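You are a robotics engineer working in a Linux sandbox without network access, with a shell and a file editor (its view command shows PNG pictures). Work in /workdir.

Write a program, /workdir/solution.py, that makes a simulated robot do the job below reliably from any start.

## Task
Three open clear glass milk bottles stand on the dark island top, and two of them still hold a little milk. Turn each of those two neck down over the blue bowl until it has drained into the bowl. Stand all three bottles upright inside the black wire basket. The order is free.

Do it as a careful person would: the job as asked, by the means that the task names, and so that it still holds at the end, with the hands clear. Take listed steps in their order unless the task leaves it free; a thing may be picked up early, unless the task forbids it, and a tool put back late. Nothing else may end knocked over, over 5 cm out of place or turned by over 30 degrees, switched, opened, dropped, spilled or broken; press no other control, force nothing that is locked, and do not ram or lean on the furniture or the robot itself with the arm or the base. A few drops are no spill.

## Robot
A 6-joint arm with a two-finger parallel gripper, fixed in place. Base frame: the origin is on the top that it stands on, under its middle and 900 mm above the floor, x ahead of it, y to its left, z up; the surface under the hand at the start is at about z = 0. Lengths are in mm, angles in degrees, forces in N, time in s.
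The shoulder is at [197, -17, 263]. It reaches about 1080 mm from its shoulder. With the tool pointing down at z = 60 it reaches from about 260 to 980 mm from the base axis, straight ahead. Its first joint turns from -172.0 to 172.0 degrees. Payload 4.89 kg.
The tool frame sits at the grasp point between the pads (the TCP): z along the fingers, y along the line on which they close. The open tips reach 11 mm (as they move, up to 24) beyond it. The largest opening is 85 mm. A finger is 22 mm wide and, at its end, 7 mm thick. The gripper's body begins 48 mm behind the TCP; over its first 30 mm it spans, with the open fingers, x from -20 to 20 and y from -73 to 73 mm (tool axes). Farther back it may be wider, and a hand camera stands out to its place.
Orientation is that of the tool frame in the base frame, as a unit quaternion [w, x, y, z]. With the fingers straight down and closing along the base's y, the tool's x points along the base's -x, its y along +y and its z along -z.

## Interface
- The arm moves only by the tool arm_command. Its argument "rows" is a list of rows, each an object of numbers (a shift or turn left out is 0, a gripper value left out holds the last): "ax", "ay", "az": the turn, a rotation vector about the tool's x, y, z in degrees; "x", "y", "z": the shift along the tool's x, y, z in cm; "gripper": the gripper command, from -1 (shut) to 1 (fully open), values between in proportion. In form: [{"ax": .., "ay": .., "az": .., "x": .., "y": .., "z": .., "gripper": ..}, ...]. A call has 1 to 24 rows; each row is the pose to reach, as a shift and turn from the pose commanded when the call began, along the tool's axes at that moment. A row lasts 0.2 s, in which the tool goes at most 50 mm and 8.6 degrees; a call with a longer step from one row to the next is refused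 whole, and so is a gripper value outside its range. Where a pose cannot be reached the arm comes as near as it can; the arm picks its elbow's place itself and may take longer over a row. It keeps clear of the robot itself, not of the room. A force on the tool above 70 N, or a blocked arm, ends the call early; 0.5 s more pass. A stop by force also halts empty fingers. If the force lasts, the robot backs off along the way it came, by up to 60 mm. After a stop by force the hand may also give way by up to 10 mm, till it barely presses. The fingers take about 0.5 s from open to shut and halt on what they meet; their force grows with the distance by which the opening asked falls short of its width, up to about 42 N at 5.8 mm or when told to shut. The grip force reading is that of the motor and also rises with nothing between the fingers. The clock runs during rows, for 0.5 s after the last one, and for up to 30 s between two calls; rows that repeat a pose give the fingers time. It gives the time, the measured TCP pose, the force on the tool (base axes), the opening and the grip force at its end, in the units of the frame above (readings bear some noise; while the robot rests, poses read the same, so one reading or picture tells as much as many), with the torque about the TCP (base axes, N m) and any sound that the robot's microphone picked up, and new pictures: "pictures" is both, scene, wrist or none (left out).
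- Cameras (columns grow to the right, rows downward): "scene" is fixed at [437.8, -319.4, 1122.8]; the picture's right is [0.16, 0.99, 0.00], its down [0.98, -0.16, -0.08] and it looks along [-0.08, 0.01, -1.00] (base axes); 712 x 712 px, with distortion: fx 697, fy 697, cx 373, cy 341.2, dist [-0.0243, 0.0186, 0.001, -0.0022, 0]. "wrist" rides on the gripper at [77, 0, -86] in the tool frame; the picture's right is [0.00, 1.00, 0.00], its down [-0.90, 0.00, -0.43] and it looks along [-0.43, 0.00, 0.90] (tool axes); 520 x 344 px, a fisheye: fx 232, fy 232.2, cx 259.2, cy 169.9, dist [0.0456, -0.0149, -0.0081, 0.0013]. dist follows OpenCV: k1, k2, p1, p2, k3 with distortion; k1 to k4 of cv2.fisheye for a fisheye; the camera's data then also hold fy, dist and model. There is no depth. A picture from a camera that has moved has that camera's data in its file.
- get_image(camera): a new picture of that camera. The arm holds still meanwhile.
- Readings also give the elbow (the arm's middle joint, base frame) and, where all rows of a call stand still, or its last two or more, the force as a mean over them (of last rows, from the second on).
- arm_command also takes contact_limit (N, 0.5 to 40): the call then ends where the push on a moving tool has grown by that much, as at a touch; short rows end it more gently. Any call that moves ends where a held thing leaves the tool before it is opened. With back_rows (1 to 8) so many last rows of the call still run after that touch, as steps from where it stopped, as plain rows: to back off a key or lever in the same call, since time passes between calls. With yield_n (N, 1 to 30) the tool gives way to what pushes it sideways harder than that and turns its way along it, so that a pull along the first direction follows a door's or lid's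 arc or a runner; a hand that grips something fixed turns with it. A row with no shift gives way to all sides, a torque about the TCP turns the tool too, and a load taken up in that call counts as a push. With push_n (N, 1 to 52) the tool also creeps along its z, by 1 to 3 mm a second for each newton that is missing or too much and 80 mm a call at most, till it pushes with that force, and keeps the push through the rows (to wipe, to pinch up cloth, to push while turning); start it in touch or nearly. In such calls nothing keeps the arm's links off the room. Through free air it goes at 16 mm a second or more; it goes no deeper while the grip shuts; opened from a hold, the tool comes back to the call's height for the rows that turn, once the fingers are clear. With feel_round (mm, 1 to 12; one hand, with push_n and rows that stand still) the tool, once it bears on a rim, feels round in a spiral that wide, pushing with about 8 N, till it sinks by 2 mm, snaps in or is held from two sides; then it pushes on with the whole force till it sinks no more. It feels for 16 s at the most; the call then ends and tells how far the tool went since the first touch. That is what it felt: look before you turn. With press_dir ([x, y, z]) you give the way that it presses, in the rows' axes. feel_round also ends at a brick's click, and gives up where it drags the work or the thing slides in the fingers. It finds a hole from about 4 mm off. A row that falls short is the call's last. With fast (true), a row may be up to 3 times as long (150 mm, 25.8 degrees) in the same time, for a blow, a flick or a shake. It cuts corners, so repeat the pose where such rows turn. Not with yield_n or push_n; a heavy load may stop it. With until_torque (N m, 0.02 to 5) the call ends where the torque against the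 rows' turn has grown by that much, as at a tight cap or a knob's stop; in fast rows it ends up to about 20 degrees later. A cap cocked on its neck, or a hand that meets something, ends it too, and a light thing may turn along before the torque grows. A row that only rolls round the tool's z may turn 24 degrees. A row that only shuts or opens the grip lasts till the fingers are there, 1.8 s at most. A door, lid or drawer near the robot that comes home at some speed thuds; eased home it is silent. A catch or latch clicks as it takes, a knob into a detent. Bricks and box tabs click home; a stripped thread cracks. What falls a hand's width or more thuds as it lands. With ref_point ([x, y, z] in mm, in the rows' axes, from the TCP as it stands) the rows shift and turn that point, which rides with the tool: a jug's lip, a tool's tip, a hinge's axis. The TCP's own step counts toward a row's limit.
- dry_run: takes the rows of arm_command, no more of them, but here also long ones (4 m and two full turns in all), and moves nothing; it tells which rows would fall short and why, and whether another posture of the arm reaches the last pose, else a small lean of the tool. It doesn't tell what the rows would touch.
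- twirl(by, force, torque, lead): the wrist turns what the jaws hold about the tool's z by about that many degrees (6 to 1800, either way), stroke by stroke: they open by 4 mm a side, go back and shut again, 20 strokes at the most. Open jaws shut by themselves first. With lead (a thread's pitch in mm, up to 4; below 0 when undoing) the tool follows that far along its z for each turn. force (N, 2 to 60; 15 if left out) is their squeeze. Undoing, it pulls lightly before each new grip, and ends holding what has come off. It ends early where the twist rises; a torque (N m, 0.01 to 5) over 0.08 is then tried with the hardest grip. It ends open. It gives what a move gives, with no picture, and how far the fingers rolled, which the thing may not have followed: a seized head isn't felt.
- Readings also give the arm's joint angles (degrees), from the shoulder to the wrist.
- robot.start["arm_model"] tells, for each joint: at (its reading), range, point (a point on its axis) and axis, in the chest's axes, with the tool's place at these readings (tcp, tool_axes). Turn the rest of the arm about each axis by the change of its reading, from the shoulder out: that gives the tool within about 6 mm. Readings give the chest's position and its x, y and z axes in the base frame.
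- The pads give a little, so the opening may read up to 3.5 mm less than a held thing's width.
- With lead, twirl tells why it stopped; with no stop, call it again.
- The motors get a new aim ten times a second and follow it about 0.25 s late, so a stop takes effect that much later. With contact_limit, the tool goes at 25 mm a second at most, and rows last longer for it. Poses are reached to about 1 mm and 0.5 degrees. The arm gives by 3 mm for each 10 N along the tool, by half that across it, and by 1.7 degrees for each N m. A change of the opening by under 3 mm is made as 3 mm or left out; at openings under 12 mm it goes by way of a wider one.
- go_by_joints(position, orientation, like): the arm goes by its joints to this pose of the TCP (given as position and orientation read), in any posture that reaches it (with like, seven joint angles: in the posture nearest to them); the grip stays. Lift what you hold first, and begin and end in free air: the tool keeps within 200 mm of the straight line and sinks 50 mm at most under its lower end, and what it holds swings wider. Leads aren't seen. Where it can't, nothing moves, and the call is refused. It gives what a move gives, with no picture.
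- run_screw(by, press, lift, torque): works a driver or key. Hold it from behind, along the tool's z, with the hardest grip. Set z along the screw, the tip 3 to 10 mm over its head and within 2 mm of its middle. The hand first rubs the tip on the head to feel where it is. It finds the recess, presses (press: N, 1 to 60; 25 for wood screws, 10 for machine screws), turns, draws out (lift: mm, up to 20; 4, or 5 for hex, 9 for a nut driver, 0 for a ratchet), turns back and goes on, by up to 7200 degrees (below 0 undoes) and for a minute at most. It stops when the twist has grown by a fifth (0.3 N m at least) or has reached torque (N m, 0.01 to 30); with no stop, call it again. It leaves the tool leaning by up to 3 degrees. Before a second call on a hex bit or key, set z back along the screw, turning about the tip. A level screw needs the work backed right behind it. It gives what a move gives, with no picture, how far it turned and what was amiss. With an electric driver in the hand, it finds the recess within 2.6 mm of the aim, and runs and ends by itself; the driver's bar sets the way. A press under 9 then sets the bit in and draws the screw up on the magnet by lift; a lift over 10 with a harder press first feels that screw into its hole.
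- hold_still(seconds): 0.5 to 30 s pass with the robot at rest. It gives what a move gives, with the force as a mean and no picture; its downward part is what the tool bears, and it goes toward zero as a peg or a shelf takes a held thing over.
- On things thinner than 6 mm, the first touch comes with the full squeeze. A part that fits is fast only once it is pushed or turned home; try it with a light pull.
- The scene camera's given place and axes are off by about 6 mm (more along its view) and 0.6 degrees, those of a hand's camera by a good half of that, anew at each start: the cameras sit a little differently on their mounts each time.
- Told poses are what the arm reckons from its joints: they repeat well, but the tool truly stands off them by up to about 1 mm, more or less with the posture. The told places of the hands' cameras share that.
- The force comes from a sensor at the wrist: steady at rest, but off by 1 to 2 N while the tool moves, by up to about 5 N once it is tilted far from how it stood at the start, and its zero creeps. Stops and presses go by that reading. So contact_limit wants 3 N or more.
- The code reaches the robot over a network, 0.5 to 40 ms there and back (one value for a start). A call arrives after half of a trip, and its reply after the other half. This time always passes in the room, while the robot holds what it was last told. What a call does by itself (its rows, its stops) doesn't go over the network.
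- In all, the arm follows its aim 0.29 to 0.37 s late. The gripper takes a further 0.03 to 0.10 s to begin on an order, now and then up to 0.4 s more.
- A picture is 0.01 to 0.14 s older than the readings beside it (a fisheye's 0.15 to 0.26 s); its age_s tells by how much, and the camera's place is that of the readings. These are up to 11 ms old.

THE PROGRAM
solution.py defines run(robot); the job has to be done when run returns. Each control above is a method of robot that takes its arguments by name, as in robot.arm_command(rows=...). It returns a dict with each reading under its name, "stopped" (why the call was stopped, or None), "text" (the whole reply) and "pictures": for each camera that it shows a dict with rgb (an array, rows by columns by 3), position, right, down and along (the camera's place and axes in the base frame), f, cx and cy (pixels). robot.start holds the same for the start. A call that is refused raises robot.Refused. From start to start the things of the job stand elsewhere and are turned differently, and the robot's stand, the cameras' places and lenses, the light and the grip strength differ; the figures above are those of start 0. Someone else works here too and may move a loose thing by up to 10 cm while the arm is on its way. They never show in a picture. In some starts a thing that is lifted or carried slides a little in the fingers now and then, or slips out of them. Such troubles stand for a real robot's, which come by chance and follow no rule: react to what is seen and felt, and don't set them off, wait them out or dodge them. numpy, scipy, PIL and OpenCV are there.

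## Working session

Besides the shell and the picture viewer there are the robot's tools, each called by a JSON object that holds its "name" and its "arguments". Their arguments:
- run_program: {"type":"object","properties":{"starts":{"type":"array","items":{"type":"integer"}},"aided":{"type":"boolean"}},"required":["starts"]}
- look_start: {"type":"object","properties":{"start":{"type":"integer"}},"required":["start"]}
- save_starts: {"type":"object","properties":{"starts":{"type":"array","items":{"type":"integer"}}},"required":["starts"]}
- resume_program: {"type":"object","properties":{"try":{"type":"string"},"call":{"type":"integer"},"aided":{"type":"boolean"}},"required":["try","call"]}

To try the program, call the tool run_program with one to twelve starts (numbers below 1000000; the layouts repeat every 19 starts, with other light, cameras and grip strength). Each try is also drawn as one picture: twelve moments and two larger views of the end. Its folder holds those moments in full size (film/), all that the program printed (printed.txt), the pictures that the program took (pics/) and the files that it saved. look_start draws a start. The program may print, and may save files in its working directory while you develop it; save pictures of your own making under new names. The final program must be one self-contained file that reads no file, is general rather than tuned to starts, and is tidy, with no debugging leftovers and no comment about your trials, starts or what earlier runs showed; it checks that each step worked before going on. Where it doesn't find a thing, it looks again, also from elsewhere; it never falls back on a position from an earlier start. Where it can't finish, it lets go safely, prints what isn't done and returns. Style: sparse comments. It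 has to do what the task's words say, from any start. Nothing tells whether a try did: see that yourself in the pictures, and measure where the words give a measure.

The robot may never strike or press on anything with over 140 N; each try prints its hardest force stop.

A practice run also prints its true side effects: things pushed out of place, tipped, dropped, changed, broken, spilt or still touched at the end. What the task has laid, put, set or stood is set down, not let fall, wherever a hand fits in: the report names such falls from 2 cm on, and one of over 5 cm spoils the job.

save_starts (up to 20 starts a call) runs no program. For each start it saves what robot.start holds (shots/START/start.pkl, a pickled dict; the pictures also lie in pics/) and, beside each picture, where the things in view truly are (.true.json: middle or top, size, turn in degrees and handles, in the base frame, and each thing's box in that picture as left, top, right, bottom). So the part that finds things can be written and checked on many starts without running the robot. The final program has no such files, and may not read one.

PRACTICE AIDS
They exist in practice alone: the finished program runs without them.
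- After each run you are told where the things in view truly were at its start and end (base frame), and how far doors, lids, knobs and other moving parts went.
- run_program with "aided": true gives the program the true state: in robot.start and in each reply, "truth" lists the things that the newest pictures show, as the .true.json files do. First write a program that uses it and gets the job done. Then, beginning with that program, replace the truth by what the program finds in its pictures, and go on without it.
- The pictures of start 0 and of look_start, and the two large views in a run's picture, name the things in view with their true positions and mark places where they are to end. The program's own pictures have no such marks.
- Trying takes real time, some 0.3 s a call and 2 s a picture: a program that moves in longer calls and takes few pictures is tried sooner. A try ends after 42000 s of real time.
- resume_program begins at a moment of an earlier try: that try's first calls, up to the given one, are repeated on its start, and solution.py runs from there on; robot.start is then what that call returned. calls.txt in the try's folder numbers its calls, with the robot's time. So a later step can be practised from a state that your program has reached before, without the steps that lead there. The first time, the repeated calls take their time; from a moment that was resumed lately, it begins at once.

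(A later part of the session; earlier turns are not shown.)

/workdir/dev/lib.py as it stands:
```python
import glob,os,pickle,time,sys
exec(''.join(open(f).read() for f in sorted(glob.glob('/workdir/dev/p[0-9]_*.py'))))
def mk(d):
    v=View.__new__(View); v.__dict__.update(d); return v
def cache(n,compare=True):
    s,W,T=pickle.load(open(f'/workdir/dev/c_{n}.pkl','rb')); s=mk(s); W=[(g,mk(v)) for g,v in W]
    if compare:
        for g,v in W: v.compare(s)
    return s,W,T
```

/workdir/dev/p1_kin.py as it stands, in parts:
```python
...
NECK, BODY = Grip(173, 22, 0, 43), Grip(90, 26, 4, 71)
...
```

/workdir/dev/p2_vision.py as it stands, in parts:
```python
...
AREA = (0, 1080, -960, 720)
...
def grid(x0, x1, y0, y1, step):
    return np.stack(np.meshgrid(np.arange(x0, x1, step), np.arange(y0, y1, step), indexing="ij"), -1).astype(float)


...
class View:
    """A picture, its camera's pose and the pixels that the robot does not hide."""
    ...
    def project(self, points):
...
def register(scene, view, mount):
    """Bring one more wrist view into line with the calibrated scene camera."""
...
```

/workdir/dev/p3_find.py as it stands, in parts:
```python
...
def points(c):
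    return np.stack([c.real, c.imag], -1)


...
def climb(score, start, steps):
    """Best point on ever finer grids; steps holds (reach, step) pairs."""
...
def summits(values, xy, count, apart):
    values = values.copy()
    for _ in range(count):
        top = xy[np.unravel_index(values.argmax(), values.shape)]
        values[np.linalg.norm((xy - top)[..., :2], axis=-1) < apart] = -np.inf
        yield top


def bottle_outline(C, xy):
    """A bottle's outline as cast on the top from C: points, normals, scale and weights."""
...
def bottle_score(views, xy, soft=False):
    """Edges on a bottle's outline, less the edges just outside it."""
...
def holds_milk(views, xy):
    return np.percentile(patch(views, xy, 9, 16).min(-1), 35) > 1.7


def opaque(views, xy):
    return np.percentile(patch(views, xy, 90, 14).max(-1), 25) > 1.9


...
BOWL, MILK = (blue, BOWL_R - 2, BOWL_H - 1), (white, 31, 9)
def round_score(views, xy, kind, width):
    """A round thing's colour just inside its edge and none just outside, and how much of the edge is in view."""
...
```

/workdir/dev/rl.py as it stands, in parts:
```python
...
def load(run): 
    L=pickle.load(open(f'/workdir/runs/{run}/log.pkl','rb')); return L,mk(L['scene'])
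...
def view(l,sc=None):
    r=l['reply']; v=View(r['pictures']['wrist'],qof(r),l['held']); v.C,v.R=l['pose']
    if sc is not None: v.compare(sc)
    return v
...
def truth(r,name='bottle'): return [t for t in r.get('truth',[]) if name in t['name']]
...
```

View /workdir/dev/a.png

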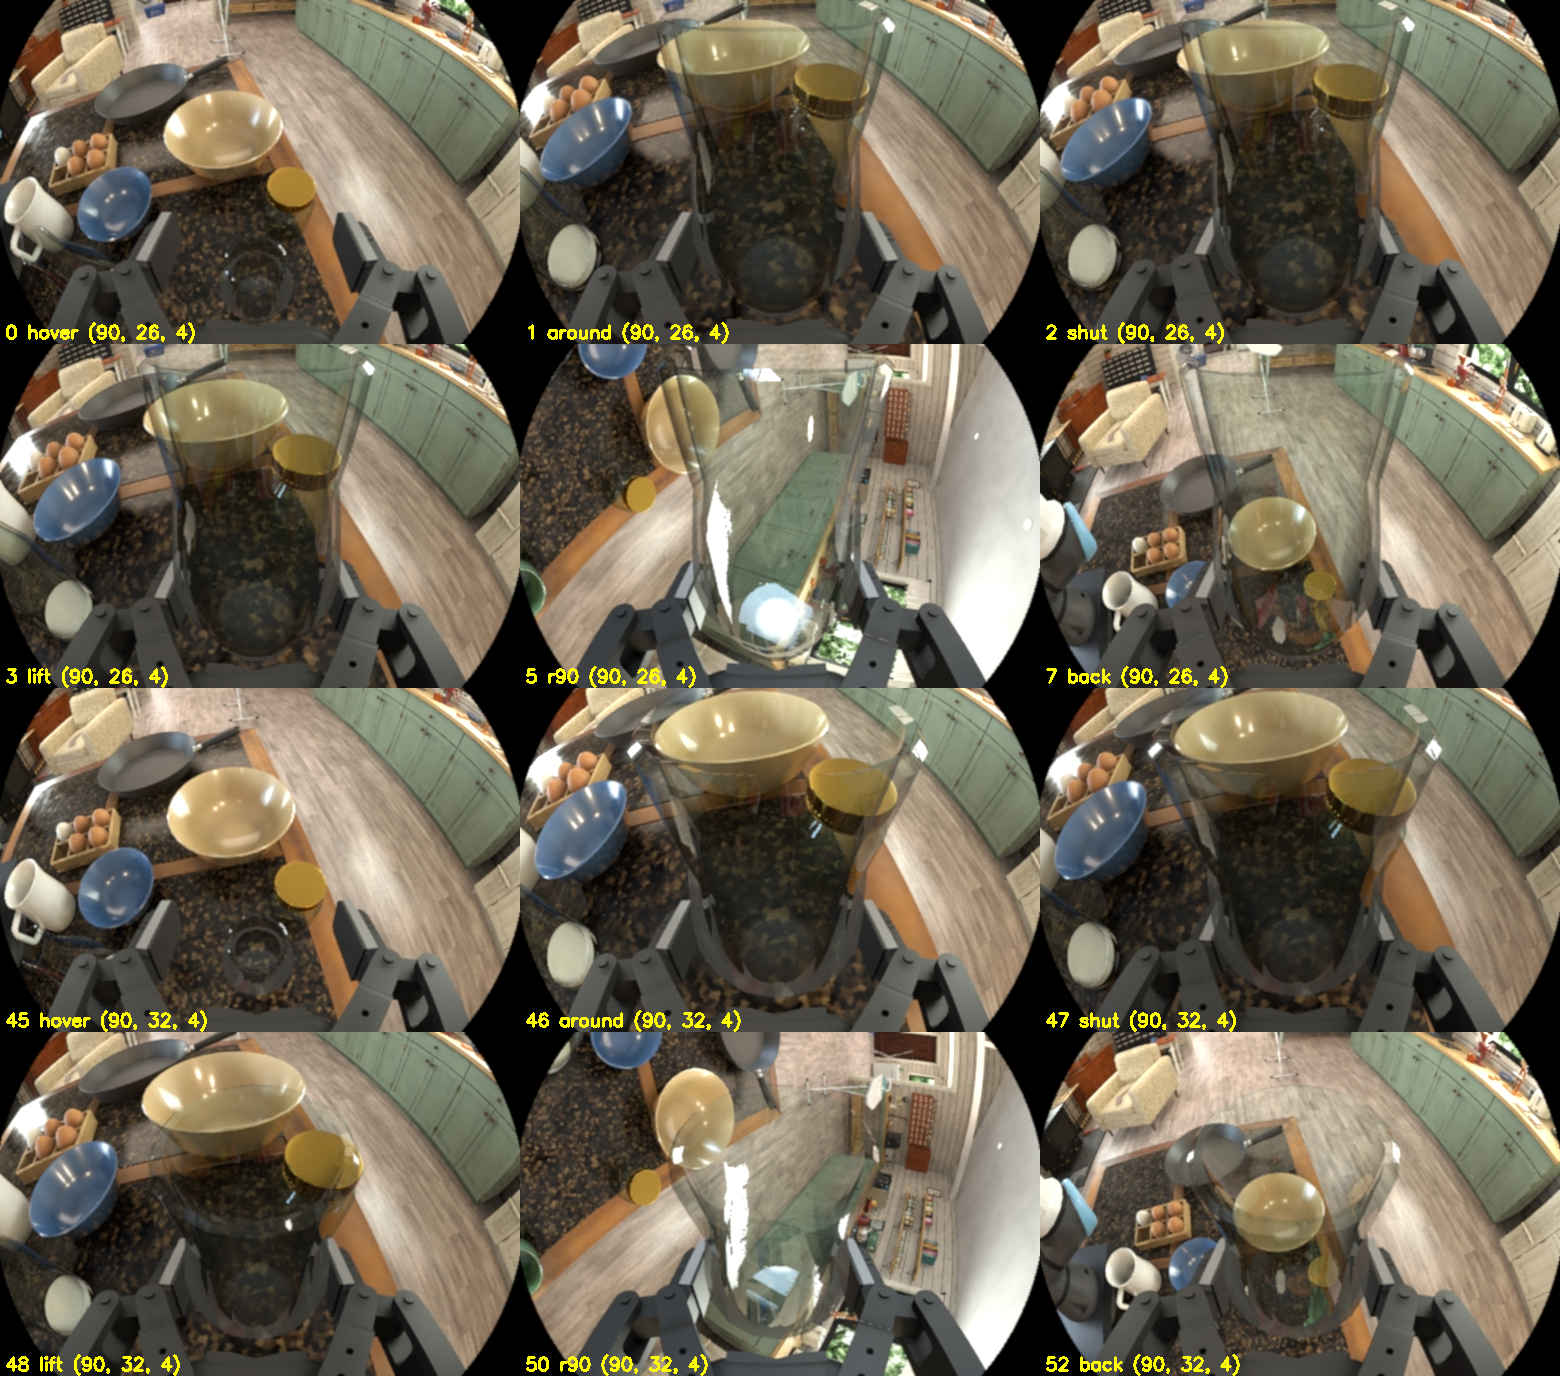

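```bash
cd /workdir/dev
python - <<'E'
from rl import *
ims=[]
for run,c in (('010_start0',(511,-864.5)),('010_start1',(903.5,-189))):
    L,sc=load(run); c=np.array(c); row=[]
    for l in L['looks']:
        if l['tag']!='survey': continue
        v=View(l['reply']['pictures']['wrist'],None); register(sc,v,L['mount'])
        if np.linalg.norm(v.C[:2]-c)<330:
            u,w=v.project(np.r_[c,95])
            if not(30<u<490 and 20<w<300): continue
            im=np.ascontiguousarray(l['reply']['pictures']['wrist']['rgb'][...,::-1]); im=cv2.resize(im,None,fx=2,fy=2,interpolation=cv2.INTER_CUBIC)
            cast=bottle_outline(v.C,c[None])[0][0]; U,W=v.project(np.c_[points(cast),np.zeros(len(cast))])
            for a,b in zip(U,W): cv2.circle(im,(int(2*a),int(2*b)),1,(0,255,0),-1)
            im=cv2.copyMakeBorder(im,200,200,200,200,0); row.append(im[int(2*w):int(2*w)+400,int(2*u):int(2*u)+400])
    row=(row+[0*row[0]]*4)[:4]; ims.append(np.hstack(row))
    print([ (t['name'],t['centre'],t['size']) for l in L['looks'][:18] for t in l['reply']['truth'] if 'centre' in t and np.linalg.norm(np.array(t['centre'][:2])-c)<60][:2])
cv2.imwrite('a.png',np.vstack(ims))
E
```

```text
[('spoon stand', [511.0, -840.0, 135.0], [76.0, 76.0, 270.0]), ('spoon stand', [511.0, -840.0, 135.0], [76.0, 76.0, 270.0])]
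[('spoon stand', [920.0, -197.0, 135.0], [76.0, 76.0, 270.0]), ('spoon stand', [920.0, -197.0, 135.0], [76.0, 76.0, 270.0])]
```

View /workdir/dev/a.png

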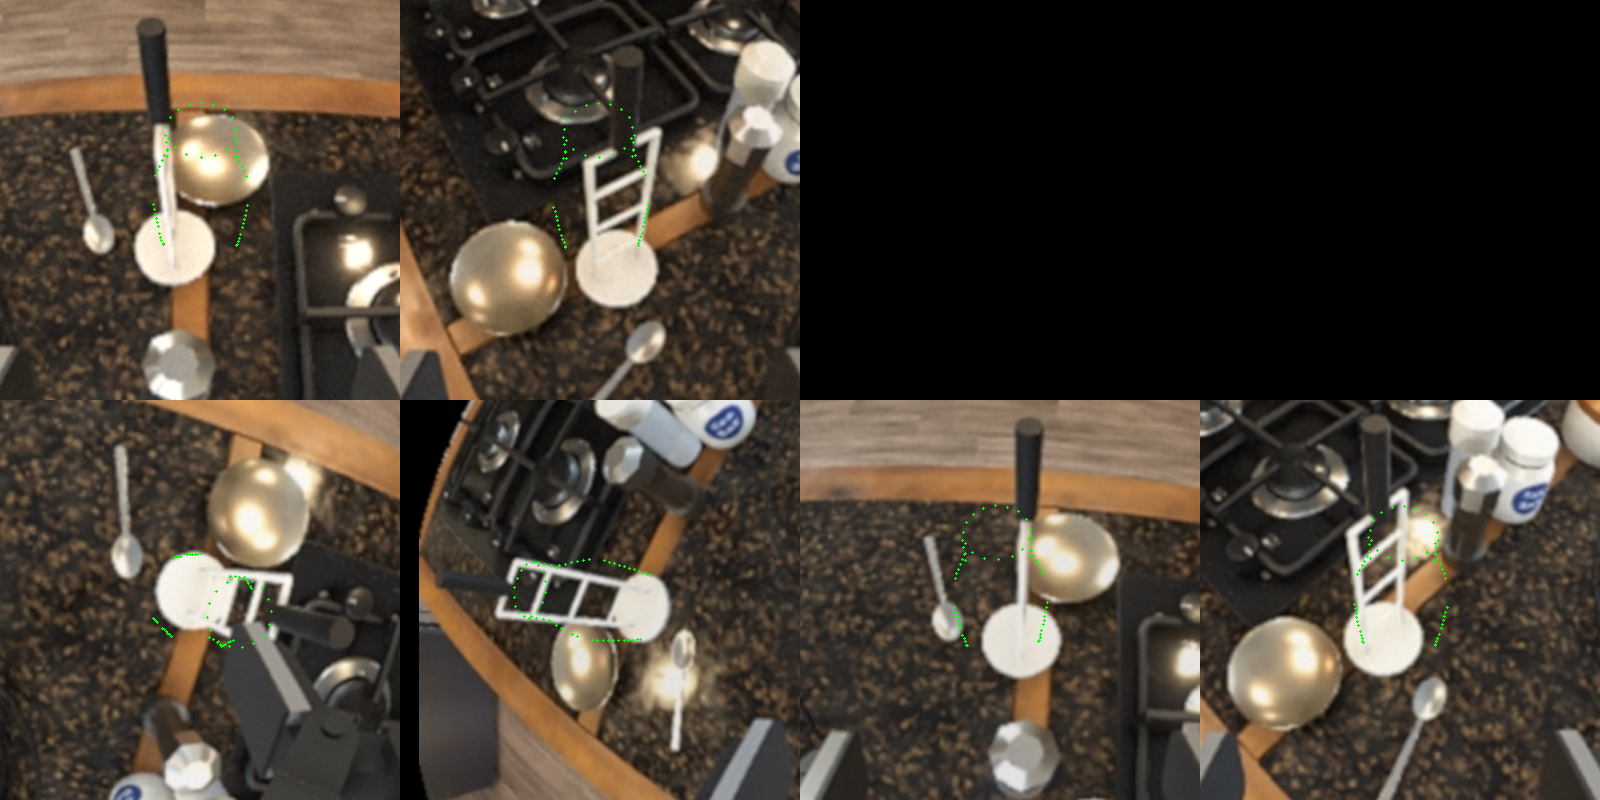

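```bash
cd /workdir/dev; cat > t13.py <<'E'
from rl import *
np.set_printoptions(precision=2)
for n in range(19,38):
    s,W,T=cache(n); V=[v for g,v in W if g=='survey']
    o=''
    for b in T['bottles']:
        if holds_milk(V,b):
            best=max((round_score(V,b[None],(white,r,z),2.5)[0][0],r,z) for r in np.arange(27,36,1.) for z in range(2,22,3))
            o+=' r%.0f z%d %.2f'%(best[1],best[2],best[0])
    xy=grid(*AREA,4); coarse=bottle_score(V,xy,soft=True)
    fits=[climb(lambda c:bottle_score(V,c),st,[(4.5,1.5),(1,.5)]) for st in summits(coarse,xy,14,28)]
    rows=[(np.linalg.norm(T['bottles']-p,axis=1).min(),sc,round_score(V,p[None],MILK,4)[0][0],opaque(V,p),holds_milk(V,p)) for p,sc in fits]
    print(n,o,'| true',' '.join('%.2f/%.2f'%(r[1],r[2]) for r in rows if r[0]<5),'| false',' '.join('%.2f/%.2f%s'%(r[1],r[2],'m'*int(r[4])) for r in sorted([r for r in rows if r[0]>70 and not r[3]],key=lambda r:-r[1]-.1*r[4])[:3]),flush=True)
E
python t13.py
```

```text
19  r34 z20 0.59 r35 z17 0.62 | true 0.19/0.40 0.15/0.30 0.22/-0.01 | false 0.11/-0.02 0.10/0.01 0.09/-0.01
20  r35 z14 0.74 r35 z14 0.75 | true 0.23/0.38 0.23/0.11 0.17/0.48 | false 0.12/-0.03 0.12/-0.02 0.12/-0.07
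21  r35 z14 0.58 r35 z14 0.74 | true 0.24/0.42 0.21/0.43 0.22/0.00 | false 0.09/0.20m 0.12/0.02 0.12/0.00
22  r35 z14 0.77 r35 z17 0.75 | true 0.36/0.03 0.25/0.44 0.26/0.47 | false 0.11/-0.00 0.11/0.00 0.11/-0.05
23  r35 z17 0.59 r35 z17 0.69 | true 0.22/0.00 0.19/0.40 0.17/0.38 | false 0.10/0.23m 0.12/-0.07 0.11/-0.01
24  r35 z14 0.75 r35 z17 0.73 | true 0.20/0.41 0.27/0.02 0.22/0.24 | false 0.12/-0.01 0.11/-0.05 0.11/-0.06
25  r35 z14 0.58 r35 z17 0.61 | true 0.22/0.03 0.18/0.52 0.19/0.48 | false 0.12/0.09m 0.11/-0.09 0.10/-0.01
26  r35 z17 0.60 r35 z17 0.62 | true 0.28/0.00 0.20/0.38 0.20/0.43 | false 0.11/0.20m 0.10/0.06m 0.14/-0.08
27  r35 z17 0.73 r35 z17 0.70 | true 0.25/0.03 0.21/0.41 0.20/0.43 | false 0.14/-0.04 0.11/-0.05 0.10/0.01
28  r35 z17 0.60 r35 z20 0.61 | true 0.29/0.00 0.22/0.31 0.19/0.40 | false 0.14/-0.01 0.12/-0.02 0.10/0.01
29  r35 z17 0.67 r35 z14 0.70 | true 0.26/0.45 0.19/0.43 0.25/-0.00 | false 0.11/0.04m 0.11/0.19m 0.11/0.02
30  r35 z17 0.65 r35 z17 0.75 | true 0.25/0.48 0.26/-0.00 0.22/0.46 | false 0.11/0.05m 0.10/0.01m 0.10/0.06m
31  r35 z17 0.63 r35 z14 0.71 | true 0.31/-0.00 0.22/0.39 0.22/0.38 | false 0.12/0.19m 0.11/0.00 0.10/-0.04
32  r35 z17 0.65 r35 z17 0.63 | true 0.20/0.39 0.22/0.00 0.17/0.46 | false 0.09/0.10m 0.12/-0.04 0.10/-0.03
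33  r35 z14 0.65 r35 z17 0.68 | true 0.37/0.03 0.23/0.49 0.17/0.38 | false 0.12/0.07m 0.10/0.12m 0.12/0.03
34  r35 z17 0.62 r35 z14 0.79 | true 0.29/0.00 0.23/0.53 0.23/0.39 | false 0.09/0.08m 0.12/-0.02 0.10/0.02
35  r35 z17 0.64 r34 z20 0.60 | true 0.33/0.01 0.21/0.42 0.22/0.34 | false 0.12/-0.04 0.11/-0.01 0.11/-0.07
36  r35 z17 0.59 r35 z17 0.56 | true 0.23/0.00 0.16/0.45 0.15/0.40 | false 0.10/-0.03 0.09/0.01 0.09/0.02
37  r35 z17 0.64 r35 z17 0.67 | true 0.29/0.03 0.25/0.42 0.23/0.35 | false 0.15/0.09 0.12/-0.03 0.12/-0.17
```

```bash
cd /workdir/dev; python - <<'E'
from rl import *
for n in (19,22,26,31):
    s,W,T=cache(n); V=[v for g,v in W if g=='survey']
    for b in T['bottles']:
        if holds_milk(V,b):
            best=max((round_score(V,b[None],(white,r,z),2)[0][0],r,z) for r in np.arange(31,41,.5) for z in range(2,26,2))
            sb=max((round_score([s],b[None],(white,r,best[2]),2)[0][0],r) for r in np.arange(28,41,.5))
            print(n,np.round(best,2),np.round(sb,2),end=' | ')
print()
L,sc=load('010_start1')
for l in L['looks']:
    if l['tag'] in('hover','around','shut','lifted'):
        v=view(l,sc); t=min(truth(l['reply']),key=lambda t:np.linalg.norm(np.array(t['centre'][:2])-l['reply']['position'][:2])); b=np.array(t['centre'][:2]); z0=t['centre'][2]-95
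        best=max((round_score([v],b[None],(white,r,z+z0),2)[0][0],r,z) for r in np.arange(28,41,.5) for z in range(0,30,2))
        print(l['tag'],np.round(best,2),'seen %.2f'%round_score([v],b[None],(white,35,15),2)[1][0],end=' | ')
E
```

```text
Traceback (most recent call last):
  File "<stdin>", line 7, in <module>
  File "<stdin>", line 7, in <genexpr>
  File "<string>", line 502, in round_score
AttributeError: 'View' object has no attribute 'level'
```

```bash
cd /workdir/dev; sed -i 's/v=View(r\[.pictures.\]\[.wrist.\],qof(r),l\[.held.\])/v=View(r["pictures"]["wrist"],qof(r),{True:NECK,"neck":NECK,"body":BODY}.get(l["held"]))/' rl.py; python - <<'E'
from rl import *
for n in (19,22,26,31):
    s,W,T=cache(n); V=[v for g,v in W if g=='survey']
    bright = s.rgb.max(-1)[s.mask > 0]; s.level = np.median(bright[bright < np.percentile(bright, 10) + 100])
    for b in T['bottles']:
        if holds_milk(V,b):
            best=max((round_score(V,b[None],(white,r,z),2)[0][0],r,z) for r in np.arange(31,41,.5) for z in range(2,26,2))
            sb=max((round_score([s],b[None],(white,r,best[2]),3)[0][0],r) for r in np.arange(28,41,.5))
            print(n,['%.2f'%x for x in best+sb],end=' | ')
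print()
L,sc=load('010_start1')
for l in L['looks']:
    if l['tag'] in('hover','around','shut','lifted'):
        v=view(l,sc); t=min(truth(l['reply']),key=lambda t:np.linalg.norm(np.array(t['centre'][:2])-l['reply']['position'][:2])); b=np.array(t['centre'][:2]); z0=t['centre'][2]-95
        best=max((round_score([v],b[None],(white,r,z+z0),2)[0][0],r,z) for r in np.arange(28,41,.5) for z in range(0,30,2))
        print(l['tag'],['%.2f'%x for x in best],'seen %.2f'%round_score([v],b[None],(white,35,15),2)[1][0],end=' | ')
E
```

```text
19 ['0.53', '35.50', '18.00', '0.60', '36.00'] | 19 ['0.57', '35.50', '18.00', '0.57', '36.50'] | 22 ['0.73', '35.50', '14.00', '0.58', '33.00'] | 22 ['0.75', '35.50', '16.00', '0.61', '33.50'] | 26 ['0.55', '35.50', '16.00', '0.52', '33.00'] | 26 ['0.57', '36.00', '16.00', '0.60', '35.50'] | 31 ['0.61', '36.00', '14.00', '0.36', '34.50'] | 31 ['0.68', '35.50', '16.00', '0.38', '35.50'] | 
hover ['0.03', '36.50', '10.00'] seen 0.52 | around ['0.01', '40.50', '28.00'] seen 0.60 | shut ['0.02', '35.00', '16.00'] seen 0.75 | lifted ['0.02', '34.50', '22.00'] seen 0.69 | hover ['0.42', '30.50', '28.00'] seen 0.56 | around ['0.60', '31.50', '24.00'] seen 0.65 | shut ['0.49', '31.00', '26.00'] seen 0.77 | lifted ['0.35', '33.50', '26.00'] seen 0.77 | hover ['0.62', '33.00', '24.00'] seen 0.58 | around ['0.69', '32.50', '28.00'] seen 0.65 | shut ['0.57', '34.50', '16.00'] seen 0.79 | lifted ['0.60', '33.00', '24.00'] seen 0.75 | 
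```

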